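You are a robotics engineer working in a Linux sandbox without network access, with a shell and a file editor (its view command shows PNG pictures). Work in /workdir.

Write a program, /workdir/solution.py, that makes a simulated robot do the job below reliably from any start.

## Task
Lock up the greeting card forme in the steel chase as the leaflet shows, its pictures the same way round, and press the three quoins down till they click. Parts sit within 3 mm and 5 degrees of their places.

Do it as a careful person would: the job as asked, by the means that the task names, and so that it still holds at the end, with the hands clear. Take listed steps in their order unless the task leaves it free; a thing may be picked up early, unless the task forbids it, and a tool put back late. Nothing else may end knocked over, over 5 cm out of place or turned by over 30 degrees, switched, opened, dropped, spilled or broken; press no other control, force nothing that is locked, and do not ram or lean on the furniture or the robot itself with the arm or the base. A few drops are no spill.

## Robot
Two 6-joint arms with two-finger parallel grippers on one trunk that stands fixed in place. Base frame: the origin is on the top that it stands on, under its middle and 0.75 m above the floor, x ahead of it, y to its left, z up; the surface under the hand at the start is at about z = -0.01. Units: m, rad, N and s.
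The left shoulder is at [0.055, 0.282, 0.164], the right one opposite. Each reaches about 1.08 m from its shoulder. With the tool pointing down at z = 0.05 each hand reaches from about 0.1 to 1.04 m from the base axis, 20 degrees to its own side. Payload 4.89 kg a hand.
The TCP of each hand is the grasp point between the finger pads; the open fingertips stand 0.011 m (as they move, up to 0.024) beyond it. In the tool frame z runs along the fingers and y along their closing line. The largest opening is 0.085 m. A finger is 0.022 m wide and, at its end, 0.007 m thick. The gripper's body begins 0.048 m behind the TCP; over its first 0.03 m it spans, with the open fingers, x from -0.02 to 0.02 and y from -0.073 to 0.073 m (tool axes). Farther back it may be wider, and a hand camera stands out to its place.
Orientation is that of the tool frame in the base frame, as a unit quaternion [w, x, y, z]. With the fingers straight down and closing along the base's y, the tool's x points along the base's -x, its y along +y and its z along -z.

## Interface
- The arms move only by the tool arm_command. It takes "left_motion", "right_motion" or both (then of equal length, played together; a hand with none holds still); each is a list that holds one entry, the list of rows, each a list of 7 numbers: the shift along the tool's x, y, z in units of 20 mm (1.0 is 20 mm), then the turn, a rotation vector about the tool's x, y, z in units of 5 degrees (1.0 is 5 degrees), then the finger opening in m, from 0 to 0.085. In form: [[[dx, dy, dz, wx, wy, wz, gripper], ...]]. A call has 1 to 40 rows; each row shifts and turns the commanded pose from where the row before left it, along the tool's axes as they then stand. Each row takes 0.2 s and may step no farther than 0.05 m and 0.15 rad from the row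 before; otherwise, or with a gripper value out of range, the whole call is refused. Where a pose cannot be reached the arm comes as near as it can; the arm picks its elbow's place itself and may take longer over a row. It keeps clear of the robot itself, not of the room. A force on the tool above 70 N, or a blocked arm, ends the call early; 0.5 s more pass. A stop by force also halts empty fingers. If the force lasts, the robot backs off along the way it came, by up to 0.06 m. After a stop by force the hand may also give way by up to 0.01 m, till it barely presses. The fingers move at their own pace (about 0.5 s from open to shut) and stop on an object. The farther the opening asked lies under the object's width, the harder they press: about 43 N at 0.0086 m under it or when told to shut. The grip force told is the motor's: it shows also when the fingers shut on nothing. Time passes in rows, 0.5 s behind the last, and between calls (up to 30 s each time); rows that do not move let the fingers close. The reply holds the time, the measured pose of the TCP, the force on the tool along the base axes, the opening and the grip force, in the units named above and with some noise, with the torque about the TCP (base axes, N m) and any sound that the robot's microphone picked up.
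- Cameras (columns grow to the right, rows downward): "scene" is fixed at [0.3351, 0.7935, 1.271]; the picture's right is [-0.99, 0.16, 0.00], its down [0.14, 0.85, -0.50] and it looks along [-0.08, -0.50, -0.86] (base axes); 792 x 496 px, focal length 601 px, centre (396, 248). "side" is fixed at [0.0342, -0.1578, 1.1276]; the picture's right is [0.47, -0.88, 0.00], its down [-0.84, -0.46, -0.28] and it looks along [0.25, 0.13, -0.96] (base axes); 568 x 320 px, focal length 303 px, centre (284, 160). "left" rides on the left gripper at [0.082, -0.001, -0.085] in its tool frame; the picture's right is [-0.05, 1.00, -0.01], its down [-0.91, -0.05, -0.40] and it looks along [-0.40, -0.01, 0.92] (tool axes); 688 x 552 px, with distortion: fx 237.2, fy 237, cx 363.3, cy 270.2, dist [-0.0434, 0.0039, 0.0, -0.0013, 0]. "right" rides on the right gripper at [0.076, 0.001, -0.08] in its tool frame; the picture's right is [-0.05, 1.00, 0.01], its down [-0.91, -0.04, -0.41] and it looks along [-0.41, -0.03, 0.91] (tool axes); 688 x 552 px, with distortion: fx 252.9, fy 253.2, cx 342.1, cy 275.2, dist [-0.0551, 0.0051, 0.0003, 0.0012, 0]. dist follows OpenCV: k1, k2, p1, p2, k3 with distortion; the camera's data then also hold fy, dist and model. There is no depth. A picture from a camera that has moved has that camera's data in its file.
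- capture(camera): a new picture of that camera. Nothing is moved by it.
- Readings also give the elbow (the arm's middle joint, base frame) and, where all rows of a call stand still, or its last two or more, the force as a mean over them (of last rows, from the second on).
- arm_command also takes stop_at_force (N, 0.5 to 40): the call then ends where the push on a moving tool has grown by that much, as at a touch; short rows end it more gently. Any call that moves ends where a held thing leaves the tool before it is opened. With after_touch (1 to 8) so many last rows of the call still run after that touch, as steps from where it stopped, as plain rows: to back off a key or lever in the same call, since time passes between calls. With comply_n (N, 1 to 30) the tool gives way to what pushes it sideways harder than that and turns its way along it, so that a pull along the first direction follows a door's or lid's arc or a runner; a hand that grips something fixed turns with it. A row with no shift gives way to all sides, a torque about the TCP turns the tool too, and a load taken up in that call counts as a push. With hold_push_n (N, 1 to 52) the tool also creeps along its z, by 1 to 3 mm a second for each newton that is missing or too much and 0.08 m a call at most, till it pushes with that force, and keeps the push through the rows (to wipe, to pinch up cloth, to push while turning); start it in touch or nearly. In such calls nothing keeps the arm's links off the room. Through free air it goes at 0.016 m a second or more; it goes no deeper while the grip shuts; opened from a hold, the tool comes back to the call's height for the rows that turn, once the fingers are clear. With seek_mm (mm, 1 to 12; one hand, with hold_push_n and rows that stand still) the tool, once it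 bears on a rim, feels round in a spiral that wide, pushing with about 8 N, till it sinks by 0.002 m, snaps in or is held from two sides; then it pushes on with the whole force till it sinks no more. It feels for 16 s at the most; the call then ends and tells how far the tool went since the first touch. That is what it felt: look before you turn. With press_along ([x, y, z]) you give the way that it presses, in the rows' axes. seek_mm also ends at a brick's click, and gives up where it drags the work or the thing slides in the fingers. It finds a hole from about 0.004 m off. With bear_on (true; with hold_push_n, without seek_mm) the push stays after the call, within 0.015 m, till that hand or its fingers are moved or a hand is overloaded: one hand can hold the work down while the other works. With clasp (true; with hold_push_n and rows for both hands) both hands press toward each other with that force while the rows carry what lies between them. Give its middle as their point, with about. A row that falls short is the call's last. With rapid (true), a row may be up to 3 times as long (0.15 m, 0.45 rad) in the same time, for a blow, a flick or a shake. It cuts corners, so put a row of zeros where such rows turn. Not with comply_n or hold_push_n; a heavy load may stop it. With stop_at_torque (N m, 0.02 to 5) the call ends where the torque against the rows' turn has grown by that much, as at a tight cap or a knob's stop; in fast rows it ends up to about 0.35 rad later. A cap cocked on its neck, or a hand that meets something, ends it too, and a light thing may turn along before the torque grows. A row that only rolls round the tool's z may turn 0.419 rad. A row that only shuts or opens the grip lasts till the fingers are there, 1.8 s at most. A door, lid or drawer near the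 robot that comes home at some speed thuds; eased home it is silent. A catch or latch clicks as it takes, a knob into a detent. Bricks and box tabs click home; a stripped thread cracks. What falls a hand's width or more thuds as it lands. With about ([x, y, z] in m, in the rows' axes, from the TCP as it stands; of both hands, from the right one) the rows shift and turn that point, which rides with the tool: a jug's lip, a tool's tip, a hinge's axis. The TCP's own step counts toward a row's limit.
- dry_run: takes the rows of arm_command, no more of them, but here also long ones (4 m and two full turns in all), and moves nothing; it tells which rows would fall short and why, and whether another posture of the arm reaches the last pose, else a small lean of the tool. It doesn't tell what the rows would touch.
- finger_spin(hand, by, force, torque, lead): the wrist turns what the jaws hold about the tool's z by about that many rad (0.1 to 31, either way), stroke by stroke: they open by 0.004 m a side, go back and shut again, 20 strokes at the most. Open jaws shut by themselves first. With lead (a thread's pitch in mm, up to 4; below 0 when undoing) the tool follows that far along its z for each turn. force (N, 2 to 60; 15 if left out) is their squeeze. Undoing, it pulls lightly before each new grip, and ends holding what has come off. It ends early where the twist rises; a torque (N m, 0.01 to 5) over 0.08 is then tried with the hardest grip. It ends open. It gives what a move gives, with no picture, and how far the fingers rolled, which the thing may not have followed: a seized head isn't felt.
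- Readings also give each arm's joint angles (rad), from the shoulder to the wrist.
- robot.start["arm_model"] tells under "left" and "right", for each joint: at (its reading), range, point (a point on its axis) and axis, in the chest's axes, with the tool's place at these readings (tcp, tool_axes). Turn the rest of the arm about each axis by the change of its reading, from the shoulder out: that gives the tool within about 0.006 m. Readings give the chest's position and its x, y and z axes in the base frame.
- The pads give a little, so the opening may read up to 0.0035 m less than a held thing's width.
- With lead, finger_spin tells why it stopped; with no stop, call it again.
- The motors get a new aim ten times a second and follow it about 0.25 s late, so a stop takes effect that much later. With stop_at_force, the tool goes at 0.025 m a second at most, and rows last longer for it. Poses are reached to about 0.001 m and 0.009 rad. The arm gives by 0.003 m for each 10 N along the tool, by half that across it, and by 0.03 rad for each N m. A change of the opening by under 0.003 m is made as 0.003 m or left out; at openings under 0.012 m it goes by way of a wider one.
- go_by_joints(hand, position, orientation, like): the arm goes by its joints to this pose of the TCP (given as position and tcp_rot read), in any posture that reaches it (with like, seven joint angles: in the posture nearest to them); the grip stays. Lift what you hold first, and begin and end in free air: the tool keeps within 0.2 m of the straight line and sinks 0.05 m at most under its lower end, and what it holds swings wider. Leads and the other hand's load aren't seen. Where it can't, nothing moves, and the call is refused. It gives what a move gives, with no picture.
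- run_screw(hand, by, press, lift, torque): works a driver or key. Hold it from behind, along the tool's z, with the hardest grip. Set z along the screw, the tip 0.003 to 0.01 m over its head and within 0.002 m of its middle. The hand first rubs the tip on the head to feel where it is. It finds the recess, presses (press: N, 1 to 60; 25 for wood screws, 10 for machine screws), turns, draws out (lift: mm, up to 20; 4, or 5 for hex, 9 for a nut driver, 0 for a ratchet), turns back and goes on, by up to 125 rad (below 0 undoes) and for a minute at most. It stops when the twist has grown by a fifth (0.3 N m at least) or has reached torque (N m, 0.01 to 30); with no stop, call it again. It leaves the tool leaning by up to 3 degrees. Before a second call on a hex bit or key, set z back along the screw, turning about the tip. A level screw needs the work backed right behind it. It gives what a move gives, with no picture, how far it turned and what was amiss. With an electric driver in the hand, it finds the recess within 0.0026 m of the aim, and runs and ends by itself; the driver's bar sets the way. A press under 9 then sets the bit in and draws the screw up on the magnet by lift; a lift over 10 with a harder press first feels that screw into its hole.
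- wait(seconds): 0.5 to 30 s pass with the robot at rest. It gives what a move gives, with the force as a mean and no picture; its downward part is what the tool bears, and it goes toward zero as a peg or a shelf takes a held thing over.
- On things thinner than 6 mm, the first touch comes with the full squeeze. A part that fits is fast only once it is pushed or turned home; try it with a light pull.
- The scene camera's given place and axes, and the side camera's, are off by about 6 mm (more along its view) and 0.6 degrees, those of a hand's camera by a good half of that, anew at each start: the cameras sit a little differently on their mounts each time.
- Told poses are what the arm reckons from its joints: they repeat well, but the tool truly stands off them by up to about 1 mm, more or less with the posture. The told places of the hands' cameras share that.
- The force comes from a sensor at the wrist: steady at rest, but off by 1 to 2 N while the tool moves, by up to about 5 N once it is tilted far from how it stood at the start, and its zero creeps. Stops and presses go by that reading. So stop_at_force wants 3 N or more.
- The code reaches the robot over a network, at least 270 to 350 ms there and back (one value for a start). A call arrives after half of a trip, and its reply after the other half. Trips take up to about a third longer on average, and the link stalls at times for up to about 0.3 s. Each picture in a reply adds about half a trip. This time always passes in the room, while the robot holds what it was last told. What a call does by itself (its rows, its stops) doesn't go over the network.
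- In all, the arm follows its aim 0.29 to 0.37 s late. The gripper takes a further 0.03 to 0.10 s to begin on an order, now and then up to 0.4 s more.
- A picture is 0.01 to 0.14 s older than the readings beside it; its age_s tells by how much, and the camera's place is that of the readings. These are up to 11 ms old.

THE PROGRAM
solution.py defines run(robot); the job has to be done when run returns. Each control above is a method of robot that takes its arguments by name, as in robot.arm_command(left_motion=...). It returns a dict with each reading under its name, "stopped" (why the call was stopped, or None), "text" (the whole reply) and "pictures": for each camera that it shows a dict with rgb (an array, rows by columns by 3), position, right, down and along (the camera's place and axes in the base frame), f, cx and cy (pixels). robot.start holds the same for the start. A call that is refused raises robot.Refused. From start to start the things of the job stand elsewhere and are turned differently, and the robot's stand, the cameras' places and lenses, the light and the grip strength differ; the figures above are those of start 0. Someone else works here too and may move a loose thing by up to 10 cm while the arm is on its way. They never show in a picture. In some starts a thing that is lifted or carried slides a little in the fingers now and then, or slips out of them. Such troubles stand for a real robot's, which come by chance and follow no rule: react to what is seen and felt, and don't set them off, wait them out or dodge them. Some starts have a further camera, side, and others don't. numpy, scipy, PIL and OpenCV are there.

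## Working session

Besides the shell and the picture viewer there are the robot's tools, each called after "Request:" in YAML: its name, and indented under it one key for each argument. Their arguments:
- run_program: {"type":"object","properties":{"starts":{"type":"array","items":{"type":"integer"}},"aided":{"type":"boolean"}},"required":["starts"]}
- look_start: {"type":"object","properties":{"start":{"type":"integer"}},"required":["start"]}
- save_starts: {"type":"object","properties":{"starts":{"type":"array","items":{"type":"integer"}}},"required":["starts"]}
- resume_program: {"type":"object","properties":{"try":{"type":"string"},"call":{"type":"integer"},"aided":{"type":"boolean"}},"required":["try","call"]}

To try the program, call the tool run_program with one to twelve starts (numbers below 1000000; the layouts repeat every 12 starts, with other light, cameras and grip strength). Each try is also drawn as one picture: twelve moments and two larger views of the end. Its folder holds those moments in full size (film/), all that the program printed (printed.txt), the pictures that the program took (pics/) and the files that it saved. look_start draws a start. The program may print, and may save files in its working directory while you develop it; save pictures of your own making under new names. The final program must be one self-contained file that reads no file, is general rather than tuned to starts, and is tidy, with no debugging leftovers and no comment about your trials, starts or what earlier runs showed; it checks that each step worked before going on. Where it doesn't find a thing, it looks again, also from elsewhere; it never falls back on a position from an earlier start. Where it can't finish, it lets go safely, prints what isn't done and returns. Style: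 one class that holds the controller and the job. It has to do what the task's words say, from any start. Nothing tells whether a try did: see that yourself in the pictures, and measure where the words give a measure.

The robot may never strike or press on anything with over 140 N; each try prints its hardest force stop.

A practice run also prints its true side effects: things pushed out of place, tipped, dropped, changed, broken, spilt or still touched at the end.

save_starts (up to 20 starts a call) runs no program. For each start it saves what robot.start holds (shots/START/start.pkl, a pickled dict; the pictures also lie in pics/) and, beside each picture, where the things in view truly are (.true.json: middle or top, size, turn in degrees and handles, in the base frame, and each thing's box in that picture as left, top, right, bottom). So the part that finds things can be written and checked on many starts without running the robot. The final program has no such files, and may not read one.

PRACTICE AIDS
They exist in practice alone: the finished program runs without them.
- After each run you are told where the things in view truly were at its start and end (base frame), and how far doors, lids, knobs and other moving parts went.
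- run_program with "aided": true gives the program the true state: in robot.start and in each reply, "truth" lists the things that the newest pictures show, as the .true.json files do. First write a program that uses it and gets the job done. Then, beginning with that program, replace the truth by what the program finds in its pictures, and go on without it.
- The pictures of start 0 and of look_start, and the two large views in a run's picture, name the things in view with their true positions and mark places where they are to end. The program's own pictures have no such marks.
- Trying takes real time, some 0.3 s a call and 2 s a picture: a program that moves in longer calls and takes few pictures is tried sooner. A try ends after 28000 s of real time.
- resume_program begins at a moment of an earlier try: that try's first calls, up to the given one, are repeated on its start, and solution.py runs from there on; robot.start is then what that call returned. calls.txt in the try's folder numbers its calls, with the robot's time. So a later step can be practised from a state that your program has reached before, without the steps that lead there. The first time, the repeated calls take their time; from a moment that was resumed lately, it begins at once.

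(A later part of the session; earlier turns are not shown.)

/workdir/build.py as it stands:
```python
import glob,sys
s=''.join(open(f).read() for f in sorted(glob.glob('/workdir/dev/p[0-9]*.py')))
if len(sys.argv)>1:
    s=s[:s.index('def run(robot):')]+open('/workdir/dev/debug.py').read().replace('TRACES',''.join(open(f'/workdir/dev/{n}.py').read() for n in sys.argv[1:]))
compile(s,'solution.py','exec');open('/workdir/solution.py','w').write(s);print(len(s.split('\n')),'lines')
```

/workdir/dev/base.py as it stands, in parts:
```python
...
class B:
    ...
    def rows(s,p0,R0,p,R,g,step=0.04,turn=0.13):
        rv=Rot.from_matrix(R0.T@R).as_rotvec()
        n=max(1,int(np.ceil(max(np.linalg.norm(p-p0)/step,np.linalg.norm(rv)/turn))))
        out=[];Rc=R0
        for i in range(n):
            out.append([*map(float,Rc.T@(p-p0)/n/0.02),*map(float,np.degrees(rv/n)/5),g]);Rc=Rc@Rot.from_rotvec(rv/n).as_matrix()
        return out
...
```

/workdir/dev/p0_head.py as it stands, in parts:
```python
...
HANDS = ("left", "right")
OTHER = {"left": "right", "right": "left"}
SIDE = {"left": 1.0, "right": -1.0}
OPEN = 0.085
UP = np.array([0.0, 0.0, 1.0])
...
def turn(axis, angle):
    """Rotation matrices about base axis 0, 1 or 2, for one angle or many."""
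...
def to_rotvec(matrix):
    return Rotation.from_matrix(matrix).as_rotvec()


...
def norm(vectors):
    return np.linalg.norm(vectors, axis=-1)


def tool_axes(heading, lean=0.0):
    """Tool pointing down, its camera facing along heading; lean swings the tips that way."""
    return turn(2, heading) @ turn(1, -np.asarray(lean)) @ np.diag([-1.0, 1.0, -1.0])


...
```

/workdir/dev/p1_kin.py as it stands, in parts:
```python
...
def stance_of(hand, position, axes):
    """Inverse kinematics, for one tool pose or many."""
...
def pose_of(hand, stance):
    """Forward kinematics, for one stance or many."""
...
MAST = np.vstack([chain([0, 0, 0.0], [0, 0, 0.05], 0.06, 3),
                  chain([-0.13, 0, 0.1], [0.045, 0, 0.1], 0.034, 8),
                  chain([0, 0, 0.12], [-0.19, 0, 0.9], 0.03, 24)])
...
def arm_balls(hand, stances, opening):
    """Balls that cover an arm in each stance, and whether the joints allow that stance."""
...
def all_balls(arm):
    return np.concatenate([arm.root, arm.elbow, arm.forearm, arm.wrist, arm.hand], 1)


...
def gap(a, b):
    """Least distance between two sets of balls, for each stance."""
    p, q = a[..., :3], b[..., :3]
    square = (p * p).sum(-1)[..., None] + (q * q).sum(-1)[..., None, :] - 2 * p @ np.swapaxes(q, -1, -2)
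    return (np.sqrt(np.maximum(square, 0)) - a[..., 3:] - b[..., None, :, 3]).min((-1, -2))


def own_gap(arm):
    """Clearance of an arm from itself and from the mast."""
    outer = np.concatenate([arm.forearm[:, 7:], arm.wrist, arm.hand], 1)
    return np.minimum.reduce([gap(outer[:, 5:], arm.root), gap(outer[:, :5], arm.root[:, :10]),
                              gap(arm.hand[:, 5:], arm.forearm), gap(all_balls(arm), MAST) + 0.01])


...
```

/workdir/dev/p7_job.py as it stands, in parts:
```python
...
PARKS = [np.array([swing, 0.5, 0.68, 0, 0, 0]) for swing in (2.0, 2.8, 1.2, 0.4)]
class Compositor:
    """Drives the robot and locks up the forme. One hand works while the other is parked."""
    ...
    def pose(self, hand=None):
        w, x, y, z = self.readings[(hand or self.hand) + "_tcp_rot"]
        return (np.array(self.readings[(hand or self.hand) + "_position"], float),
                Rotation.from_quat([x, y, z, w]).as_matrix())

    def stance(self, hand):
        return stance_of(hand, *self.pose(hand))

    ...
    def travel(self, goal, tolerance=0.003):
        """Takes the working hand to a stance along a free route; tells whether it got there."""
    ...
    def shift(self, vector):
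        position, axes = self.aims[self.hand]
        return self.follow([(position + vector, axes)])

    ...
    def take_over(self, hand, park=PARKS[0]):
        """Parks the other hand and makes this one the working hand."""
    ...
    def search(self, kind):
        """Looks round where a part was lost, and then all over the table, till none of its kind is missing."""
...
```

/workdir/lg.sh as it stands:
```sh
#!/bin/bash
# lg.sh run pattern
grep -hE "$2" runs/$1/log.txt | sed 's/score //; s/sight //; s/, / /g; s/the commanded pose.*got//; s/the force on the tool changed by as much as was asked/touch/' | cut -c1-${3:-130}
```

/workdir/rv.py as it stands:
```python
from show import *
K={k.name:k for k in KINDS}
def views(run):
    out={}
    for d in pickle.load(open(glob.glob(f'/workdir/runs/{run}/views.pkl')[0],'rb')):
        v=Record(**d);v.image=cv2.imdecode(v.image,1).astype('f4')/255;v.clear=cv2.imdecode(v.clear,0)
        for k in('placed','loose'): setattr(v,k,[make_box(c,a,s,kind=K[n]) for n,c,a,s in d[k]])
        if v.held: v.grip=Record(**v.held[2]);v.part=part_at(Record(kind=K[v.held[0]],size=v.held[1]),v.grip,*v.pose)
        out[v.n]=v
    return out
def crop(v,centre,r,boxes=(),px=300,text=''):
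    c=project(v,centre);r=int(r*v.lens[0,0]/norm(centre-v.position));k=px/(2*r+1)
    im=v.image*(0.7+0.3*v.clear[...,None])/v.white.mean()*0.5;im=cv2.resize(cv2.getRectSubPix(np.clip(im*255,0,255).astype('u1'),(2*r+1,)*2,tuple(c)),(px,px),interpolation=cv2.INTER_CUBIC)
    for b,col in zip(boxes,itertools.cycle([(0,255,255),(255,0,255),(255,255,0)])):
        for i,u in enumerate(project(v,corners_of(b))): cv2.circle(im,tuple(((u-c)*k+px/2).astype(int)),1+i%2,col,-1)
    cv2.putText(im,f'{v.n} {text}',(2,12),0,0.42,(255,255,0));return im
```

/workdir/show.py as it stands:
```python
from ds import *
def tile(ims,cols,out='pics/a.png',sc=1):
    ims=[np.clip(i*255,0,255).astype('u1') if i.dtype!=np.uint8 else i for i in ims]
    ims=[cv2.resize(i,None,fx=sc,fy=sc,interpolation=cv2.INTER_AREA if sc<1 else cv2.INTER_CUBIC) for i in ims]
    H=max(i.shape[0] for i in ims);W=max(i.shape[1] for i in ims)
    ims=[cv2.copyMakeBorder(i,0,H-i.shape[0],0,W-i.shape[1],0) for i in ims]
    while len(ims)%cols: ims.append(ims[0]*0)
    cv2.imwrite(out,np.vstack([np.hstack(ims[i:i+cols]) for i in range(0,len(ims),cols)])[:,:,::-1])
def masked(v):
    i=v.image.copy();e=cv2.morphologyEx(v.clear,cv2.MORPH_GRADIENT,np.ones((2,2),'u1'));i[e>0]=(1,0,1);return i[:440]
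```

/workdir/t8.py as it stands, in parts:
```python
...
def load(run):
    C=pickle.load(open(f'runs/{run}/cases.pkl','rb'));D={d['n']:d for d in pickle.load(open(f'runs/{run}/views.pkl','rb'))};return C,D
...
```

Request:
run_program:
  starts: [2,14,26,38]
  aided: true

```text
start 2: the program ran to its end; ended at 331 s after 120 calls; force stops 0; side effects: none; picture: runs/018_start2/film.png
truly, at the start (base frame, m): long wooden stick middle [0.203, 0.23, 0.002], turned -68.0 degrees; copper lantern die middle [0.226, 0.4, 0.005], turned 102.0 degrees; green spacer middle [0.313, -0.276, 0.003], turned 49.0 degrees; big brass die middle [0.108, -0.298, 0.005], turned -53.0 degrees; green spacer middle [0.362, -0.217, 0.003], turned 68.0 degrees; copper lantern die middle [0.256, -0.203, 0.005], turned -119.0 degrees; long wooden stick middle [0.389, 0.181, 0.002], turned 166.0 degrees; black quad middle [0.15, 0.371, 0.003], turned 103.0 degrees; long brass die middle [0.075, -0.176, 0.005], turned 144.0 degrees; small coin die middle [0.333, -0.456, 0.005], turned 157.0 degrees; black quad middle [0.387, -0.153, 0.003], turned 144.0 degrees; long wooden stick middle [0.346, 0.403, 0.002], turned 41.0 degrees; dark side stick middle [0.254, 0.263, 0.002], turned -1.0 degrees; red spring quoin middle [0.065, 0.276, 0.003], turned 50.0 degrees; red spring quoin middle [0.382, 0.106, 0.003], turned -93.0 degrees; blue spring quoin middle [0.418, -0.022, 0.003], turned 84.0 degrees
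truly, at the end (base frame, m): long wooden stick middle [0.203, 0.23, 0.002], turned -68.0 degrees; copper lantern die middle [0.226, 0.4, 0.005], turned 102.0 degrees; green spacer middle [0.313, -0.276, 0.003], turned 49.0 degrees; green spacer middle [0.362, -0.217, 0.003], turned 68.0 degrees; copper lantern die middle [0.256, -0.203, 0.005], turned -119.0 degrees; long wooden stick middle [0.389, 0.181, 0.002], turned 166.0 degrees; black quad middle [0.15, 0.371, 0.003], turned 103.0 degrees; long brass die middle [0.075, -0.176, 0.005], turned 144.0 degrees; small coin die middle [0.333, -0.456, 0.005], turned 157.0 degrees; black quad middle [0.387, -0.153, 0.003], turned 144.0 degrees; long wooden stick middle [0.346, 0.403, 0.002], turned 41.0 degrees; dark side stick middle [0.254, 0.263, 0.002], turned -1.0 degrees; red spring quoin middle [0.382, 0.106, 0.003], turned -93.0 degrees; blue spring quoin middle [0.418, -0.022, 0.003], turned 84.0 degrees
The forme is locked up and all three quoins have clicked.
calls 120 pictures 39 cpu 61 clock 330.4

start 14: the program ran to its end; ended at 348 s after 121 calls; force stops 0; side effects: none; picture: runs/018_start14/film.png
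truly, at the start (base frame, m): long wooden stick middle [0.203, 0.23, 0.002], turned -68.0 degrees; copper lantern die middle [0.226, 0.4, 0.005], turned 102.0 degrees; green spacer middle [0.313, -0.276, 0.003], turned 49.0 degrees; big brass die middle [0.108, -0.298, 0.005], turned -53.0 degrees; green spacer middle [0.362, -0.217, 0.003], turned 68.0 degrees; copper lantern die middle [0.256, -0.203, 0.005], turned -119.0 degrees; long wooden stick middle [0.389, 0.181, 0.002], turned 166.0 degrees; black quad middle [0.15, 0.371, 0.003], turned 103.0 degrees; long brass die middle [0.075, -0.176, 0.005], turned 144.0 degrees; small coin die middle [0.333, -0.456, 0.005], turned 157.0 degrees; black quad middle [0.387, -0.153, 0.003], turned 144.0 degrees; long wooden stick middle [0.346, 0.403, 0.002], turned 41.0 degrees; dark side stick middle [0.254, 0.263, 0.002], turned -1.0 degrees; red spring quoin middle [0.065, 0.276, 0.003], turned 50.0 degrees; red spring quoin middle [0.382, 0.106, 0.003], turned -93.0 degrees; blue spring quoin middle [0.418, -0.022, 0.003], turned 84.0 degrees
truly, at the end (base frame, m): long wooden stick middle [0.203, 0.23, 0.002], turned -68.0 degrees; copper lantern die middle [0.226, 0.4, 0.005], turned 102.0 degrees; green spacer middle [0.313, -0.276, 0.003], turned 49.0 degrees; big brass die middle [0.108, -0.298, 0.005], turned -53.0 degrees; green spacer middle [0.362, -0.217, 0.003], turned 68.0 degrees; copper lantern die middle [0.256, -0.203, 0.005], turned -119.0 degrees; long wooden stick middle [0.389, 0.181, 0.002], turned 166.0 degrees; black quad middle [0.15, 0.371, 0.003], turned 103.0 degrees; long brass die middle [0.075, -0.176, 0.005], turned 144.0 degrees; small coin die middle [0.333, -0.456, 0.005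], turned 157.0 degrees; black quad middle [0.387, -0.153, 0.003], turned 144.0 degrees; long wooden stick middle [0.346, 0.403, 0.002], turned 41.0 degrees; dark side stick middle [0.254, 0.263, 0.002], turned -1.0 degrees; red spring quoin middle [0.382, 0.106, 0.003], turned -93.0 degrees; blue spring quoin middle [0.418, -0.022, 0.003], turned 84.0 degrees
The forme is locked up and all three quoins have clicked.
calls 121 pictures 39 cpu 60 clock 347.5

start 26: the program ran to its end; ended at 349 s after 123 calls; force stops 0; side effects: none; picture: runs/018_start26/film.png
truly, at the start (base frame, m): long wooden stick middle [0.203, 0.23, 0.002], turned -68.0 degrees; copper lantern die middle [0.226, 0.4, 0.005], turned 102.0 degrees; green spacer middle [0.313, -0.276, 0.003], turned 49.0 degrees; big brass die middle [0.108, -0.298, 0.005], turned -53.0 degrees; green spacer middle [0.362, -0.217, 0.003], turned 68.0 degrees; copper lantern die middle [0.256, -0.203, 0.005], turned -119.0 degrees; long wooden stick middle [0.389, 0.181, 0.002], turned 166.0 degrees; black quad middle [0.15, 0.371, 0.003], turned 103.0 degrees; long brass die middle [0.075, -0.176, 0.005], turned 144.0 degrees; small coin die middle [0.333, -0.456, 0.005], turned 157.0 degrees; black quad middle [0.387, -0.153, 0.003], turned 144.0 degrees; long wooden stick middle [0.346, 0.403, 0.002], turned 41.0 degrees; dark side stick middle [0.254, 0.263, 0.002], turned -1.0 degrees; red spring quoin middle [0.065, 0.276, 0.003], turned 50.0 degrees; red spring quoin middle [0.382, 0.106, 0.003], turned -93.0 degrees; blue spring quoin middle [0.418, -0.022, 0.003], turned 84.0 degrees
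truly, at the end (base frame, m): long wooden stick middle [0.203, 0.23, 0.002], turned -68.0 degrees; copper lantern die middle [0.226, 0.4, 0.005], turned 102.0 degrees; green spacer middle [0.313, -0.276, 0.003], turned 49.0 degrees; big brass die middle [0.108, -0.298, 0.005], turned -53.0 degrees; green spacer middle [0.362, -0.217, 0.003], turned 68.0 degrees; copper lantern die middle [0.256, -0.203, 0.005], turned -119.0 degrees; long wooden stick middle [0.389, 0.181, 0.002], turned 166.0 degrees; black quad middle [0.15, 0.371, 0.003], turned 103.0 degrees; long brass die middle [0.075, -0.176, 0.005], turned 144.0 degrees; small coin die middle [0.333, -0.456, 0.005], turned 157.0 degrees; black quad middle [0.387, -0.153, 0.003], turned 144.0 degrees; long wooden stick middle [0.346, 0.403, 0.002], turned 41.0 degrees; dark side stick middle [0.254, 0.263, 0.002], turned -1.0 degrees; red spring quoin middle [0.065, 0.276, 0.003], turned 50.0 degrees; red spring quoin middle [0.382, 0.106, 0.003], turned -93.0 degrees; blue spring quoin middle [0.418, -0.022, 0.003], turned 84.0 degrees
The forme is locked up and all three quoins have clicked.
calls 123 pictures 39 cpu 64 clock 348.8

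start 38: the program ran to its end; ended at 333 s after 119 calls; force stops 0; side effects: none; picture: runs/018_start38/film.png
truly, at the start (base frame, m): long wooden stick middle [0.203, 0.23, 0.002], turned -68.0 degrees; copper lantern die middle [0.226, 0.4, 0.005], turned 102.0 degrees; green spacer middle [0.313, -0.276, 0.003], turned 49.0 degrees; big brass die middle [0.108, -0.298, 0.005], turned -53.0 degrees; green spacer middle [0.362, -0.217, 0.003], turned 68.0 degrees; copper lantern die middle [0.256, -0.203, 0.005], turned -119.0 degrees; long wooden stick middle [0.389, 0.181, 0.002], turned 166.0 degrees; black quad middle [0.15, 0.371, 0.003], turned 103.0 degrees; long brass die middle [0.075, -0.176, 0.005], turned 144.0 degrees; small coin die middle [0.333, -0.456, 0.005], turned 157.0 degrees; black quad middle [0.387, -0.153, 0.003], turned 144.0 degrees; long wooden stick middle [0.346, 0.403, 0.002], turned 41.0 degrees; dark side stick middle [0.254, 0.263, 0.002], turned -1.0 degrees; red spring quoin middle [0.065, 0.276, 0.003], turned 50.0 degrees; red spring quoin middle [0.382, 0.106, 0.003], turned -93.0 degrees; blue spring quoin middle [0.418, -0.022, 0.003], turned 84.0 degrees
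truly, at the end (base frame, m): long wooden stick middle [0.203, 0.23, 0.002], turned -68.0 degrees; copper lantern die middle [0.226, 0.4, 0.005], turned 102.0 degrees; green spacer middle [0.313, -0.276, 0.003], turned 49.0 degrees; big brass die middle [0.108, -0.298, 0.005], turned -53.0 degrees; green spacer middle [0.362, -0.217, 0.003], turned 68.0 degrees; copper lantern die middle [0.256, -0.203, 0.005], turned -119.0 degrees; long wooden stick middle [0.389, 0.181, 0.002], turned 166.0 degrees; black quad middle [0.15, 0.371, 0.003], turned 103.0 degrees; long brass die middle [0.075, -0.176, 0.005], turned 144.0 degrees; small coin die middle [0.333, -0.456, 0.005], turned 157.0 degrees; black quad middle [0.387, -0.153, 0.003], turned 144.0 degrees; long wooden stick middle [0.346, 0.403, 0.002], turned 41.0 degrees; dark side stick middle [0.254, 0.263, 0.002], turned -1.0 degrees; red spring quoin middle [0.065, 0.276, 0.003], turned 50.0 degrees; red spring quoin middle [0.382, 0.106, 0.003], turned -93.0 degrees; blue spring quoin middle [0.418, -0.022, 0.003], turned 84.0 degrees
The forme is locked up and all three quoins have clicked.
calls 119 pictures 39 cpu 60 clock 332.5
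```

```bash
cd /workdir && export OMP_NUM_THREADS=1; for s in 2 14 26 38; do ./lg.sh 018_start$s '.' 150 | grep -v calibrate | grep -v survey; done; python - <<'E'
from rv import *
ims=[]
for r in ('018_start2','018_start26'):
    V=views(r)
    for n,v in V.items():
        if n>52 and len(ims)%16<16 and norm(v.position[:2]-[0.15,0.371])<0.4: ims.append(crop(v,np.array([0.15,0.371,0.003]),0.05,px=160,text=v.hand[0]))
    while len(ims)%8: ims.append(ims[0]*0)
tile(ims,8)
E
```

```text
[('black quad' [387.3 -153.8 2.8] 0.6) ('black quad' [150.9 371.1 2.8] 0.6)]
WIDEVIEWS 51
EXAMVIEWS 57
  60 REPLY None {'left hand out of reach approached as far as the arm can': "row 31 (row 31: the arm would meet the robot's body; short by 0.004 m and
  61 REPLY None {'left hand out of reach approached as far as the arm can': "row 1 (row 1: the arm would meet the robot's body; short by 0.005 m and 0
  62 REPLY None {'left hand out of reach approached as far as the arm can': "row 1 (row 1: the arm would meet the robot's body; short by 0.005 m and 0
  63 REPLY None {'left hand out of reach approached as far as the arm can': "row 1 (row 1: the arm would meet the robot's body; short by 0.005 m and 0
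  64 REPLY None {'left hand out of reach approached as far as the arm can': "row 1 (row 1: the arm would meet the robot's body; short by 0.005 m and 0
  65 REPLY None {'left hand out of reach approached as far as the arm can': "row 1 (row 1: the arm would meet the robot's body; short by 0.005 m and 0
  66 REPLY None {'left hand out of reach approached as far as the arm can': "row 1 (row 1: the arm would meet the robot's body; short by 0.005 m and 0
  67 REPLY None {'left hand out of reach approached as far as the arm can': "row 1 (row 1: the arm would meet the robot's body; short by 0.005 m and 0
  68 REPLY None {'left hand out of reach approached as far as the arm can': "row 1 (row 1: the arm would meet the robot's body; short by 0.005 m and 0
  69 REPLY None {'left hand out of reach approached as far as the arm can': "row 1 (row 1: the arm would meet the robot's body; short by 0.005 m and 0
  70 REPLY None {'left hand out of reach approached as far as the arm can': "row 1 (row 1: the arm would meet the robot's body; short by 0.005 m and 0
  71 REPLY None {'left hand out of reach approached as far as the arm can': "row 1 (row 1: the arm would meet the robot's body; short by 0.005 m and 0
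  71 l travel FAILED [-1.41  0.21  0.27  0.33  0.45 -0.9 ] got [-1.41  0.21  0.28  0.33  0.44 -0.87] 
  79 l locate exam black quad at [149.7 371.4 4.5] up [-0.  0.  1.] e0.19 c0.61 f0.50 n5 
  79 l examine REJECTED 
WIDEVIEWS 80
EXAMVIEWS 87
  98 r locate exam black quad at [149.8 370.6 2.6] up [0. 0. 1.] e0.22 c0.63 f0.50 n5 
  98 r examine REJECTED (4s)
WIDEVIEWS 98
 104 r plan_move REST black quad turns 0 swing 0.0 to [338.2 277.0 2.5] 
 107 REPLY None {'left hand out of reach approached as far as the arm can': "row 28 (row 28: the arm would meet the robot's body; short by 0.014 m and
 108 REPLY None {'left hand out of reach approached as far as the arm can': "row 1 (row 1: the arm would meet the robot's body; short by 0.016 m and 0
 109 REPLY None {'left hand out of reach approached as far as the arm can': "row 1 (row 1: the arm would meet the robot's body; short by 0.016 m and 0
 110 REPLY None {'left hand out of reach approached as far as the arm can': "row 1 (row 1: the arm would meet the robot's body; short by 0.016 m and 0
 111 REPLY None {'left hand out of reach approached as far as the arm can': "row 1 (row 1: the arm would meet the robot's body; short by 0.016 m and 0
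 112 REPLY None {'left hand out of reach approached as far as the arm can': "row 1 (row 1: the arm would meet the robot's body; short by 0.016 m and 0
 113 REPLY None {'left hand out of reach approached as far as the arm can': "row 1 (row 1: the arm would meet the robot's body; short by 0.016 m and 0
 114 REPLY None {'left hand out of reach approached as far as the arm can': "row 1 (row 1: the arm would meet the robot's body; short by 0.016 m and 0
 115 REPLY None {'left hand out of reach approached as far as the arm can': "row 1 (row 1: the arm would meet the robot's body; short by 0.016 m and 0
 116 REPLY None {'left hand out of reach approached as far as the arm can': "row 1 (row 1: the arm would meet the robot's body; short by 0.016 m and 0
 117 REPLY None {'left hand out of reach approached as far as the arm can': "row 1 (row 1: the arm would meet the robot's body; short by 0.016 m and 0
 118 REPLY None {'left hand out of reach approached as far as the arm can': "row 1 (row 1: the arm would meet the robot's body; short by 0.016 m and 0
 118 l travel FAILED [-0.28  0.24  0.24  0.63  0.43 -0.52] got [-0.22  0.25  0.26  0.61  0.42 -0.51] 
 118 l pick False open-width 27.0 rolled False 
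[('black quad' [385.3 -152.9 2.7] 0.6) ('black quad' [148.9 369.6 2.7] 0.6)]
WIDEVIEWS 52
EXAMVIEWS 58
  61 REPLY None {'left hand out of reach approached as far as the arm can': "row 31 (row 31: the arm would meet the robot's body; short by 0.005 m and
  62 REPLY None {'left hand out of reach approached as far as the arm can': "row 1 (row 1: the arm would meet the robot's body; short by 0.005 m and 0
  63 REPLY None {'left hand out of reach approached as far as the arm can': "row 1 (row 1: the arm would meet the robot's body; short by 0.005 m and 0
  64 REPLY None {'left hand out of reach approached as far as the arm can': "row 1 (row 1: the arm would meet the robot's body; short by 0.005 m and 0
  65 REPLY None {'left hand out of reach approached as far as the arm can': "row 1 (row 1: the arm would meet the robot's body; short by 0.005 m and 0
  66 REPLY None {'left hand out of reach approached as far as the arm can': "row 1 (row 1: the arm would meet the robot's body; short by 0.005 m and 0
  67 REPLY None {'left hand out of reach approached as far as the arm can': "row 1 (row 1: the arm would meet the robot's body; short by 0.005 m and 0
  68 REPLY None {'left hand out of reach approached as far as the arm can': "row 1 (row 1: the arm would meet the robot's body; short by 0.005 m and 0
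  69 REPLY None {'left hand out of reach approached as far as the arm can': "row 1 (row 1: the arm would meet the robot's body; short by 0.005 m and 0
  70 REPLY None {'left hand out of reach approached as far as the arm can': "row 1 (row 1: the arm would meet the robot's body; short by 0.005 m and 0
  71 REPLY None {'left hand out of reach approached as far as the arm can': "row 1 (row 1: the arm would meet the robot's body; short by 0.005 m and 0
  72 REPLY None {'left hand out of reach approached as far as the arm can': "row 1 (row 1: the arm would meet the robot's body; short by 0.005 m and 0
  72 l travel FAILED [-1.41  0.21  0.27  0.33  0.45 -0.9 ] got [-1.41  0.21  0.28  0.33  0.45 -0.88] 
  80 l locate exam black quad at [149.7 371.3 4.1] up [-0. -0.  1.] e0.22 c0.61 f0.50 n5 
  80 l examine REJECTED 
WIDEVIEWS 81
EXAMVIEWS 89
 100 r locate exam black quad at [148.7 370.6 1.7] up [-0.  0.  1.] e0.25 c0.63 f0.50 n5 
 100 r examine REJECTED 
WIDEVIEWS 100
 106 r plan_move REST black quad turns 0 swing 0.0 to [336.3 277.1 2.1] 
 108 REPLY None {'left hand out of reach approached as far as the arm can': "row 28 (row 28: the arm would meet the robot's body; short by 0.017 m and
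 109 REPLY None {'left hand out of reach approached as far as the arm can': "row 1 (row 1: the arm would meet the robot's body; short by 0.016 m and 0
 110 REPLY None {'left hand out of reach approached as far as the arm can': "row 1 (row 1: the arm would meet the robot's body; short by 0.016 m and 0
 111 REPLY None {'left hand out of reach approached as far as the arm can': "row 1 (row 1: the arm would meet the robot's body; short by 0.016 m and 0
 112 REPLY None {'left hand out of reach approached as far as the arm can': "row 1 (row 1: the arm would meet the robot's body; short by 0.016 m and 0
 113 REPLY None {'left hand out of reach approached as far as the arm can': "row 1 (row 1: the arm would meet the robot's body; short by 0.016 m and 0
 114 REPLY None {'left hand out of reach approached as far as the arm can': "row 1 (row 1: the arm would meet the robot's body; short by 0.016 m and 0
 115 REPLY None {'left hand out of reach approached as far as the arm can': "row 1 (row 1: the arm would meet the robot's body; short by 0.016 m and 0
 116 REPLY None {'left hand out of reach approached as far as the arm can': "row 1 (row 1: the arm would meet the robot's body; short by 0.016 m and 0
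 117 REPLY None {'left hand out of reach approached as far as the arm can': "row 1 (row 1: the arm would meet the robot's body; short by 0.016 m and 0
 118 REPLY None {'left hand out of reach approached as far as the arm can': "row 1 (row 1: the arm would meet the robot's body; short by 0.016 m and 0
 119 REPLY None {'left hand out of reach approached as far as the arm can': "row 1 (row 1: the arm would meet the robot's body; short by 0.016 m and 0
 119 l travel FAILED [-0.28  0.24  0.24  0.63  0.43 -0.52] got [-0.22  0.25  0.26  0.62  0.42 -0.49] 
 119 l pick False open-width 27.1 rolled False 
[('black quad' [387.7 -153.9 2.6] 0.6) ('black quad' [149.8 370.2 2.8] np.float64(0.3615384615384616))]
WIDEVIEWS 52
EXAMVIEWS 58
  61 REPLY None {'left hand out of reach approached as far as the arm can': "row 31 (row 31: the arm would meet the robot's body; short by 0.006 m and
  62 REPLY None {'left hand out of reach approached as far as the arm can': "row 1 (row 1: the arm would meet the robot's body; short by 0.005 m and 0
  63 REPLY None {'left hand out of reach approached as far as the arm can': "row 1 (row 1: the arm would meet the robot's body; short by 0.005 m and 0
  64 REPLY None {'left hand out of reach approached as far as the arm can': "row 1 (row 1: the arm would meet the robot's body; short by 0.005 m and 0
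  65 REPLY None {'left hand out of reach approached as far as the arm can': "row 1 (row 1: the arm would meet the robot's body; short by 0.005 m and 0
  66 REPLY None {'left hand out of reach approached as far as the arm can': "row 1 (row 1: the arm would meet the robot's body; short by 0.005 m and 0
  67 REPLY None {'left hand out of reach approached as far as the arm can': "row 1 (row 1: the arm would meet the robot's body; short by 0.005 m and 0
  68 REPLY None {'left hand out of reach approached as far as the arm can': "row 1 (row 1: the arm would meet the robot's body; short by 0.005 m and 0
  69 REPLY None {'left hand out of reach approached as far as the arm can': "row 1 (row 1: the arm would meet the robot's body; short by 0.005 m and 0
  70 REPLY None {'left hand out of reach approached as far as the arm can': "row 1 (row 1: the arm would meet the robot's body; short by 0.005 m and 0
  71 REPLY None {'left hand out of reach approached as far as the arm can': "row 1 (row 1: the arm would meet the robot's body; short by 0.005 m and 0
  72 REPLY None {'left hand out of reach approached as far as the arm can': "row 1 (row 1: the arm would meet the robot's body; short by 0.005 m and 0
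  72 l travel FAILED [-1.41  0.21  0.27  0.33  0.45 -0.9 ] got [-1.41  0.21  0.28  0.33  0.45 -0.87] 
  80 l locate exam black quad at [149.4 370.7 2.5] up [-0.  0.  1.] e0.20 c0.58 f0.50 n5 
  80 l examine REJECTED 
WIDEVIEWS 81
EXAMVIEWS 90
 101 r locate exam black quad at [150.0 370.5 2.5] up [-0. -0.  1.] e0.24 c0.62 f0.50 n5 
 101 r examine REJECTED 
WIDEVIEWS 101
 107 r plan_move REST black quad turns 0 swing 0.0 to [358.5 309.1 2.8] 
 110 REPLY None {'left hand out of reach approached as far as the arm can': "row 28 (row 28: the arm would meet the robot's body; short by 0.017 m and
 111 REPLY None {'left hand out of reach approached as far as the arm can': "row 1 (row 1: the arm would meet the robot's body; short by 0.018 m and 0
 112 REPLY None {'left hand out of reach approached as far as the arm can': "row 1 (row 1: the arm would meet the robot's body; short by 0.018 m and 0
 113 REPLY None {'left hand out of reach approached as far as the arm can': "row 1 (row 1: the arm would meet the robot's body; short by 0.018 m and 0
 114 REPLY None {'left hand out of reach approached as far as the arm can': "row 1 (row 1: the arm would meet the robot's body; short by 0.018 m and 0
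 115 REPLY None {'left hand out of reach approached as far as the arm can': "row 1 (row 1: the arm would meet the robot's body; short by 0.018 m and 0
 116 REPLY None {'left hand out of reach approached as far as the arm can': "row 1 (row 1: the arm would meet the robot's body; short by 0.018 m and 0
 117 REPLY None {'left hand out of reach approached as far as the arm can': "row 1 (row 1: the arm would meet the robot's body; short by 0.018 m and 0
 118 REPLY None {'left hand out of reach approached as far as the arm can': "row 1 (row 1: the arm would meet the robot's body; short by 0.018 m and 0
 119 REPLY None {'left hand out of reach approached as far as the arm can': "row 1 (row 1: the arm would meet the robot's body; short by 0.018 m and 0
 120 REPLY None {'left hand out of reach approached as far as the arm can': "row 1 (row 1: the arm would meet the robot's body; short by 0.018 m and 0
 121 REPLY None {'left hand out of reach approached as far as the arm can': "row 1 (row 1: the arm would meet the robot's body; short by 0.018 m and 0
 121 l travel FAILED [-0.28  0.24  0.24  0.63  0.43 -0.52] got [-0.2   0.25  0.26  0.61  0.42 -0.51] 
 121 l pick False open-width 27.1 rolled False 
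[('black quad' [387.7 -153.0 2.6] 0.6) ('black quad' [149.6 372.0 2.6] np.float64(0.5250468891400556))]
WIDEVIEWS 51
EXAMVIEWS 57
  60 REPLY None {'left hand out of reach approached as far as the arm can': "row 24 (row 24: the arm would meet the robot's body; short by 0.014 m and
  61 REPLY None {'left hand out of reach approached as far as the arm can': "row 1 (row 1: the arm would meet the robot's body; short by 0.013 m and 0
  62 REPLY None {'left hand out of reach approached as far as the arm can': "row 1 (row 1: the arm would meet the robot's body; short by 0.013 m and 0
  63 REPLY None {'left hand out of reach approached as far as the arm can': "row 1 (row 1: the arm would meet the robot's body; short by 0.013 m and 0
  64 REPLY None {'left hand out of reach approached as far as the arm can': "row 1 (row 1: the arm would meet the robot's body; short by 0.013 m and 0
  65 REPLY None {'left hand out of reach approached as far as the arm can': "row 1 (row 1: the arm would meet the robot's body; short by 0.013 m and 0
  66 REPLY None {'left hand out of reach approached as far as the arm can': "row 1 (row 1: the arm would meet the robot's body; short by 0.013 m and 0
  67 REPLY None {'left hand out of reach approached as far as the arm can': "row 1 (row 1: the arm would meet the robot's body; short by 0.013 m and 0
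  68 REPLY None {'left hand out of reach approached as far as the arm can': "row 1 (row 1: the arm would meet the robot's body; short by 0.013 m and 0
  69 REPLY None {'left hand out of reach approached as far as the arm can': "row 1 (row 1: the arm would meet the robot's body; short by 0.013 m and 0
  70 REPLY None {'left hand out of reach approached as far as the arm can': "row 1 (row 1: the arm would meet the robot's body; short by 0.013 m and 0
  71 REPLY None {'left hand out of reach approached as far as the arm can': "row 1 (row 1: the arm would meet the robot's body; short by 0.013 m and 0
  71 l travel FAILED [-1.41  0.21  0.27  0.33  0.45 -0.9 ] got [-1.35  0.21  0.28  0.33  0.44 -0.86] 
  79 l locate exam black quad at [149.7 370.9 2.9] up [0. 0. 1.] e0.20 c0.60 f0.50 n5 
  79 l examine REJECTED 
WIDEVIEWS 80
EXAMVIEWS 87
  98 r locate exam black quad at [149.7 370.9 3.5] up [-0. -0.  1.] e0.22 c0.62 f0.50 n5 
  98 r examine REJECTED 
WIDEVIEWS 98
 104 r plan_move REST black quad turns 0 swing 0.0 to [346.0 279.8 3.3] 
 106 REPLY None {'left hand out of reach approached as far as the arm can': "row 28 (row 28: the arm would meet the robot's body; short by 0.016 m and
 107 REPLY None {'left hand out of reach approached as far as the arm can': "row 1 (row 1: the arm would meet the robot's body; short by 0.016 m and 0
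 108 REPLY None {'left hand out of reach approached as far as the arm can': "row 1 (row 1: the arm would meet the robot's body; short by 0.016 m and 0
 109 REPLY None {'left hand out of reach approached as far as the arm can': "row 1 (row 1: the arm would meet the robot's body; short by 0.016 m and 0
 110 REPLY None {'left hand out of reach approached as far as the arm can': "row 1 (row 1: the arm would meet the robot's body; short by 0.016 m and 0
 111 REPLY None {'left hand out of reach approached as far as the arm can': "row 1 (row 1: the arm would meet the robot's body; short by 0.016 m and 0
 112 REPLY None {'left hand out of reach approached as far as the arm can': "row 1 (row 1: the arm would meet the robot's body; short by 0.016 m and 0
 113 REPLY None {'left hand out of reach approached as far as the arm can': "row 1 (row 1: the arm would meet the robot's body; short by 0.016 m and 0
 114 REPLY None {'left hand out of reach approached as far as the arm can': "row 1 (row 1: the arm would meet the robot's body; short by 0.016 m and 0
 115 REPLY None {'left hand out of reach approached as far as the arm can': "row 1 (row 1: the arm would meet the robot's body; short by 0.016 m and 0
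 116 REPLY None {'left hand out of reach approached as far as the arm can': "row 1 (row 1: the arm would meet the robot's body; short by 0.016 m and 0
 117 REPLY None {'left hand out of reach approached as far as the arm can': "row 1 (row 1: the arm would meet the robot's body; short by 0.016 m and 0
 117 l travel FAILED [-0.28  0.24  0.24  0.63  0.43 -0.52] got [-0.21  0.25  0.26  0.62  0.42 -0.5 ] 
 117 l pick False open-width 27.4 rolled False 
```

View /workdir/pics/a.png

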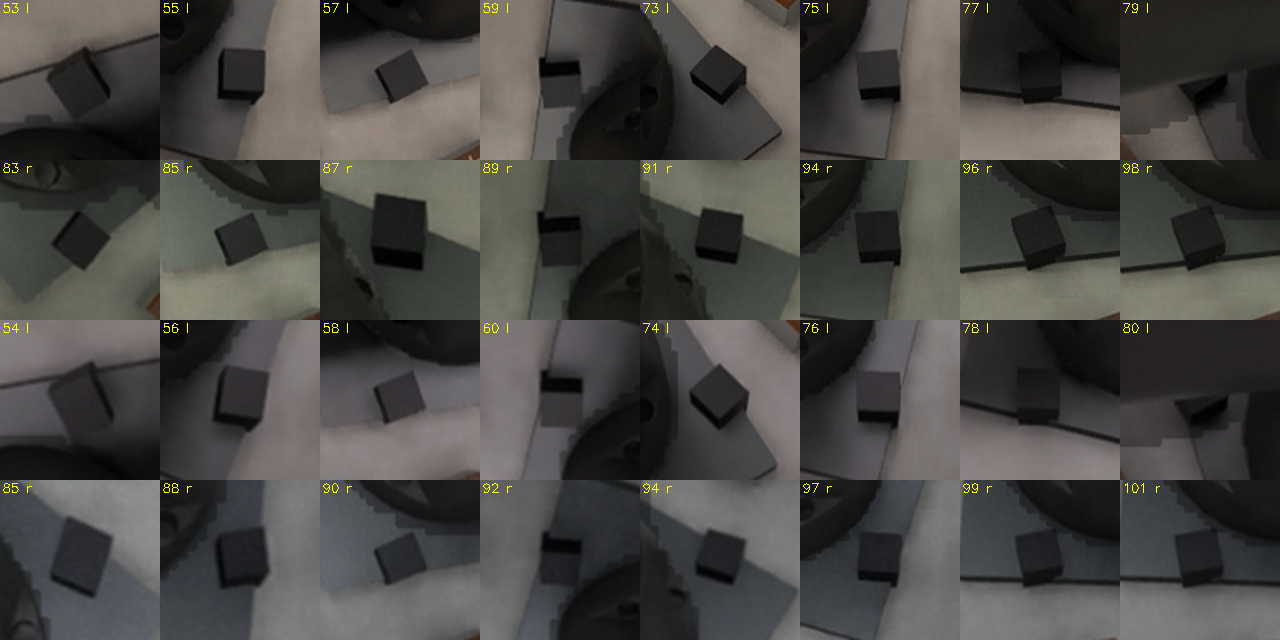

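```bash
cd /workdir && export OMP_NUM_THREADS=1; cat > dev/dry.py <<'E'
def lock_up(s):
    for s.hand in HANDS: s.shift(UP * max(0.0, 0.36 - s.pose()[0][2]))
    out = []; rng = np.random.default_rng(int(abs(s.robot.start['left_position'][0]) * 1e4))
    for hand, park in (('left', PARKS[0]), ('right', PARKS[1])):
        s.take_over(hand, park); home = np.array([-0.5, 0.45, 0.45, 0, 0, 0]); s.travel(home); home = s.stance(hand)
        ost = s.stance(OTHER[hand]); other = all_balls(arm_balls(OTHER[hand], ost[None], OPEN))
        def g(st):
            a = arm_balls(hand, st, 0.04); return np.where(a.allowed, np.minimum(own_gap(a), gap(all_balls(a), other)), -1)
        n = 0
        while n < 450:
            c = np.array([[0.06, 0.42 * SIDE[hand]], [0.06, 0.42 * SIDE[hand]], [0.06, -0.42 * SIDE[hand]], [0, 0]][rng.integers(4)])
            P = np.c_[c + rng.uniform(-0.25, 0.25, (200, 2)), rng.uniform(0, 0.15, 200)]
            A = turn(2, rng.uniform(-3.14, 3.14, 200)) @ turn(0, rng.uniform(-0.3, 0.3, 200)) @ tool_axes(np.zeros(200), rng.uniform(-1, 0.7, 200))
            st = stance_of(hand, P, A); gg = g(st); st = st[(gg > -0.04) & (gg < -0.01) & (P[:, 0] > -0.05)]
            for goal in st[:4]:
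                line = np.linspace(home, goal, 100); gl = g(line); k = np.argmax(gl < 0.07)
                if k < 55 or gl.min() < -0.5: continue
                path = np.vstack([np.linspace(home, line[k], 11)[1:], np.linspace(line[k], goal, 31)[1:]])
                p, a = s.aims[hand]; rows = []; op = float(rng.choice([0.03, 0.085]))
                for q, b in zip(*pose_of(hand, path)):
                    rows.append([*((q - p) @ a / 0.02).tolist(), *(np.degrees(to_rotvec(a.T @ b)) / 5).tolist(), op]); p, a = q, b
                try: r = s.robot.r.dry_run(**{hand + '_motion': [rows]})
                except s.robot.Refused as e: r = {'text': 'REFUSED %s' % e}
                out.append((hand, ost, path, op, {k: v for k, v in r.items() if k not in ('pictures', 'truth')})); n += 1
    pickle.dump(out, open('dry.pkl', 'wb'))
    return ['data only']
Compositor.lock_up = lock_up
E
python build.py traces dry
```

```text
1977 lines
```

Request:
run_program:
  starts: [2]
  aided: true

```text
start 2: the program ran to its end; ended at 347 s after 912 calls; force stops 0; side effects: none; picture: runs/019_start2/film.png
truly, at the start (base frame, m): long wooden stick middle [0.203, 0.23, 0.002], turned -68.0 degrees; copper lantern die middle [0.226, 0.4, 0.005], turned 102.0 degrees; green spacer middle [0.313, -0.276, 0.003], turned 49.0 degrees; big brass die middle [0.108, -0.298, 0.005], turned -53.0 degrees; green spacer middle [0.362, -0.217, 0.003], turned 68.0 degrees; copper lantern die middle [0.256, -0.203, 0.005], turned -119.0 degrees; long wooden stick middle [0.389, 0.181, 0.002], turned 166.0 degrees; black quad middle [0.15, 0.371, 0.003], turned 103.0 degrees; long brass die middle [0.075, -0.176, 0.005], turned 144.0 degrees; small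 coin die middle [0.333, -0.456, 0.005], turned 157.0 degrees; black quad middle [0.387, -0.153, 0.003], turned 144.0 degrees; long wooden stick middle [0.346, 0.403, 0.002], turned 41.0 degrees; dark side stick middle [0.254, 0.263, 0.002], turned -1.0 degrees; red spring quoin middle [0.065, 0.276, 0.003], turned 50.0 degrees; red spring quoin middle [0.382, 0.106, 0.003], turned -93.0 degrees; blue spring quoin middle [0.418, -0.022, 0.003], turned 84.0 degrees
truly, at the end (base frame, m): long wooden stick middle [0.203, 0.23, 0.002], turned -68.0 degrees; copper lantern die middle [0.226, 0.4, 0.005], turned 102.0 degrees; green spacer middle [0.313, -0.276, 0.003], turned 49.0 degrees; green spacer middle [0.362, -0.217, 0.003], turned 68.0 degrees; copper lantern die middle [0.256, -0.203, 0.005], turned -119.0 degrees; long wooden stick middle [0.389, 0.181, 0.002], turned 166.0 degrees; black quad middle [0.15, 0.371, 0.003], turned 103.0 degrees; long brass die middle [0.075, -0.176, 0.005], turned 144.0 degrees; small coin die middle [0.333, -0.456, 0.005], turned 157.0 degrees; black quad middle [0.387, -0.153, 0.003], turned 144.0 degrees; long wooden stick middle [0.346, 0.403, 0.002], turned 41.0 degrees; dark side stick middle [0.254, 0.263, 0.002], turned -1.0 degrees; red spring quoin middle [0.382, 0.106, 0.003], turned -93.0 degrees; blue spring quoin middle [0.418, -0.022, 0.003], turned 84.0 degrees
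Not done: data only
calls 11 pictures 0 cpu 14 clock 346.9
```

```bash
cd /workdir && export OMP_NUM_THREADS=1; python - <<'E'
import pickle,re,collections
D=pickle.load(open('runs/019_start2/dry.pkl','rb'))
print(D[0][4].keys());print(D[0][4]['text'][:700])
C=collections.Counter(re.sub(r'[-\d.]+','#',d[4]['text'])[:130] for d in D)
for k,v in C.most_common(6): print(v,repr(k))
E
```

```text
dict_keys(['stopped', 'text', 'left hand would fall short'])
left hand would fall short: row 38, 39, 40 (row 38: the arm would meet the robot's body; short by 0.004 m and 0.017 rad; no clear posture reaches the last pose from here; it does with the tool turned by [-0.035, 0.209, 0.14] rad about the base axes)
123 'every row is in reach'
25 "right hand would fall short: row #, #, #, #, #, #, #, #, #, #, #, #, # (row #: the arm would meet the robot's body; short by # m a"
23 "right hand would fall short: row #, #, #, #, #, #, # (row #: the arm would meet the robot's body; short by # m and # rad; no clear"
22 "left hand would fall short: row #, #, #, #, # (row #: the arm would meet the robot's body; short by # m and # rad; no clear postur"
21 "left hand would fall short: row #, #, #, #, #, #, #, #, #, #, #, #, #, #, #, # (row #: the arm would meet the robot's body; short "
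21 "right hand would fall short: row #, #, #, #, #, #, #, #, #, #, #, # (row #: the arm would meet the robot's body; short by # m and "
```

```bash
cd /workdir && export OMP_NUM_THREADS=1; cat > t12.py <<'E'
from ds import *
import re,collections
D=pickle.load(open('runs/019_start2/dry.pkl','rb'))
B=[]
for hand,ost,path,op,r in D:
    m=re.search(r'\(row (\d+): ([^;]+);',r['text'])
    B.append((hand,ost,path,op,int(m[1])-1 if m else None,m[2] if m else ''))
if __name__=='__main__':
  print(collections.Counter(b[5] for b in B))
  R=collections.defaultdict(list)
  for hand,ost,path,op,k,why in B:
    if 'body' not in why: continue
    a=arm_balls(hand,path[k][None],OPEN);o=all_balls(arm_balls(OTHER[hand],ost[None],OPEN))
    G={}
    for mn,mv in (('fore',a.forearm[:,7:]),('wrist',a.wrist),('flange',a.hand[:,:8]),('cam',a.hand[:,8:11]),('jaw',a.hand[:,11:-4]),('tips',a.hand[:,-4:])):
        for tn,tv in (('foot',a.root[:,:2]),('col',a.root[:,2:6]),('sh',a.root[:,6:10]),('upper',a.root[:,10:]),('mast',MAST),('other',o)):
            if mn=='fore' and tn=='upper': continue
            G[mn,tn]=gap(mv,tv)[0]
    key=min(G,key=G.get);R[key].append(G[key])
  for k in sorted(R): print(k,len(R[k]),(np.percentile(R[k],[0,10,50,90,100])*1000).round())
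E
python t12.py
```

```text
Counter({"the arm would meet the robot's body": 609, 'the arm would meet the other arm': 169, '': 123})
('cam', 'col') 4 [ 3.  3.  4.  9. 10.]
('cam', 'mast') 30 [-37. -34. -29. -25. -23.]
('cam', 'other') 17 [-5. -1.  9. 23. 35.]
('cam', 'sh') 135 [-16.  -6.   2.   9.  28.]
('flange', 'mast') 6 [-32. -30. -26. -23. -22.]
('flange', 'other') 5 [ 8. 13. 36. 43. 46.]
('fore', 'mast') 3 [-19. -10.  25.  56.  64.]
('jaw', 'mast') 33 [-49. -43. -30. -19. -13.]
('jaw', 'other') 22 [ 6.  7. 17. 28. 30.]
('jaw', 'sh') 146 [-3.  3. 13. 18. 29.]
('tips', 'col') 1 [10. 10. 10. 10. 10.]
('tips', 'mast') 28 [-38. -33. -26. -15. -13.]
('tips', 'other') 4 [23. 27. 35. 37. 38.]
('tips', 'sh') 29 [ 5.  7. 16. 22. 25.]
('wrist', 'mast') 83 [-45. -36. -27. -24. -21.]
('wrist', 'other') 3 [33. 34. 36. 42. 43.]
('wrist', 'sh') 2 [-13. -13. -11.  -8.  -8.]
('wrist', 'upper') 58 [-19. -12.  -7.  -3.  26.]
```

```bash
cd /workdir && export OMP_NUM_THREADS=1; cat > t13.py <<'E'
from t12 import *
def pairs(hand,st,ost,op):
    a=arm_balls(hand,st[None],op);o=arm_balls(OTHER[hand],ost[None],OPEN);G={}
    for mn,mv in (('fore',a.forearm[:,7:]),('wrist',a.wrist),('flange',a.hand[:,:8]),('cam',a.hand[:,8:11]),('jaw',a.hand[:,11:-4]),('tips',a.hand[:,-4:])):
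        for tn,tv in (('col',a.root[:,2:6]),('sh',a.root[:,6:10]),('upper',a.root[:,10:]),('mast',MAST),('ocol',o.root[:,2:6]),('osh',o.root[:,6:10]),('oupper',o.root[:,10:]),('fore',a.forearm)):
            if mn=='fore' and tn=='upper' or tn=='fore' and mn in('fore','wrist','flange'): continue
            G[mn,tn]=gap(mv,tv)[0]+(0.035 if tn=='mast' else 0)
    key=min(G,key=G.get);return key,G[key]
if __name__=='__main__':
  for st in ([-0.22,0.25,0.26,0.61,0.42,-0.51],[-1.41,0.21,0.28,0.33,0.44,-0.87]):
    for op in (0.05,OPEN): print(op,pairs('left',np.array(st),PARKS[0] if 0 else np.array([2,.5,.68,0,0,0]),op))
  R=collections.defaultdict(list)
  for hand,ost,path,op,k,why in B:
    if k is None: continue
    key,g=pairs(hand,path[k],ost,OPEN);R[key+((op,) if key[0] in('jaw','tips') and key[1]=='sh' else ())+(why[-4:],)].append(g)
  for k in sorted(R,key=str): print(k,len(R[k]),(np.percentile(R[k],[0,10,50,90,100])*1000).round())
E
python t13.py
```

```text
0.05 (('cam', 'sh'), np.float64(0.03715371867138159))
0.085 (('cam', 'sh'), np.float64(0.03715371867138159))
0.05 (('cam', 'col'), np.float64(0.033435426148131164))
0.085 (('jaw', 'sh'), np.float64(0.03164868732190458))
('cam', 'col', 'body') 4 [ 3.  3.  4.  9. 10.]
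('cam', 'fore', 'body') 2 [29. 30. 35. 39. 40.]
('cam', 'mast', 'body') 30 [-2.  1.  6. 10. 12.]
('cam', 'ocol', ' arm') 42 [-27. -15.  -2.   4.  12.]
('cam', 'ocol', 'body') 11 [-5. -5.  8. 23. 24.]
('cam', 'osh', ' arm') 18 [-24. -11.  -5.   6.   7.]
('cam', 'osh', 'body') 6 [ 2.  3. 14. 26. 35.]
('cam', 'oupper', ' arm') 1 [14. 14. 14. 14. 14.]
('cam', 'sh', 'body') 135 [-16.  -6.   2.   9.  28.]
('flange', 'mast', 'body') 6 [ 3.  5.  9. 12. 13.]
('flange', 'ocol', ' arm') 11 [-20. -17.  -6.   1.   2.]
('flange', 'ocol', 'body') 2 [ 8.  9. 14. 18. 19.]
('flange', 'osh', ' arm') 1 [5. 5. 5. 5. 5.]
('flange', 'oupper', ' arm') 4 [-15. -13.  -1.   9.  10.]
('flange', 'oupper', 'body') 3 [36. 36. 38. 44. 46.]
('fore', 'mast', 'body') 1 [16. 16. 16. 16. 16.]
('jaw', 'mast', 'body') 32 [-14.  -9.   5.  16.  22.]
('jaw', 'ocol', ' arm') 45 [-7. -0.  7. 12. 15.]
('jaw', 'ocol', 'body') 21 [ 6.  7. 17. 28. 30.]
('jaw', 'osh', ' arm') 32 [-11.  -3.   8.  15.  25.]
('jaw', 'osh', 'body') 1 [13. 13. 13. 13. 13.]
('jaw', 'sh', 0.03, 'body') 89 [-3.  3. 13. 19. 29.]
('jaw', 'sh', 0.085, 'body') 57 [-2.  4. 13. 18. 23.]
('tips', 'col', 'body') 1 [10. 10. 10. 10. 10.]
('tips', 'mast', 'body') 28 [-3.  2.  9. 20. 22.]
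('tips', 'ocol', ' arm') 5 [ 6.  6.  7. 13. 14.]
('tips', 'ocol', 'body') 4 [23. 27. 35. 37. 38.]
('tips', 'osh', ' arm') 4 [ 1.  2.  9. 15. 15.]
('tips', 'sh', 0.03, 'body') 6 [ 5.  6. 10. 16. 17.]
('tips', 'sh', 0.085, 'body') 23 [ 7. 13. 17. 23. 25.]
('wrist', 'mast', 'body') 83 [-10.  -1.   8.  11.  14.]
('wrist', 'ocol', ' arm') 6 [-17. -13.  -6.   2.   3.]
('wrist', 'ocol', 'body') 3 [33. 34. 36. 42. 43.]
('wrist', 'sh', 'body') 3 [-13. -13. -11.  -8.  -8.]
('wrist', 'upper', 'body') 58 [-19. -12.  -7.  -3.  26.]
```

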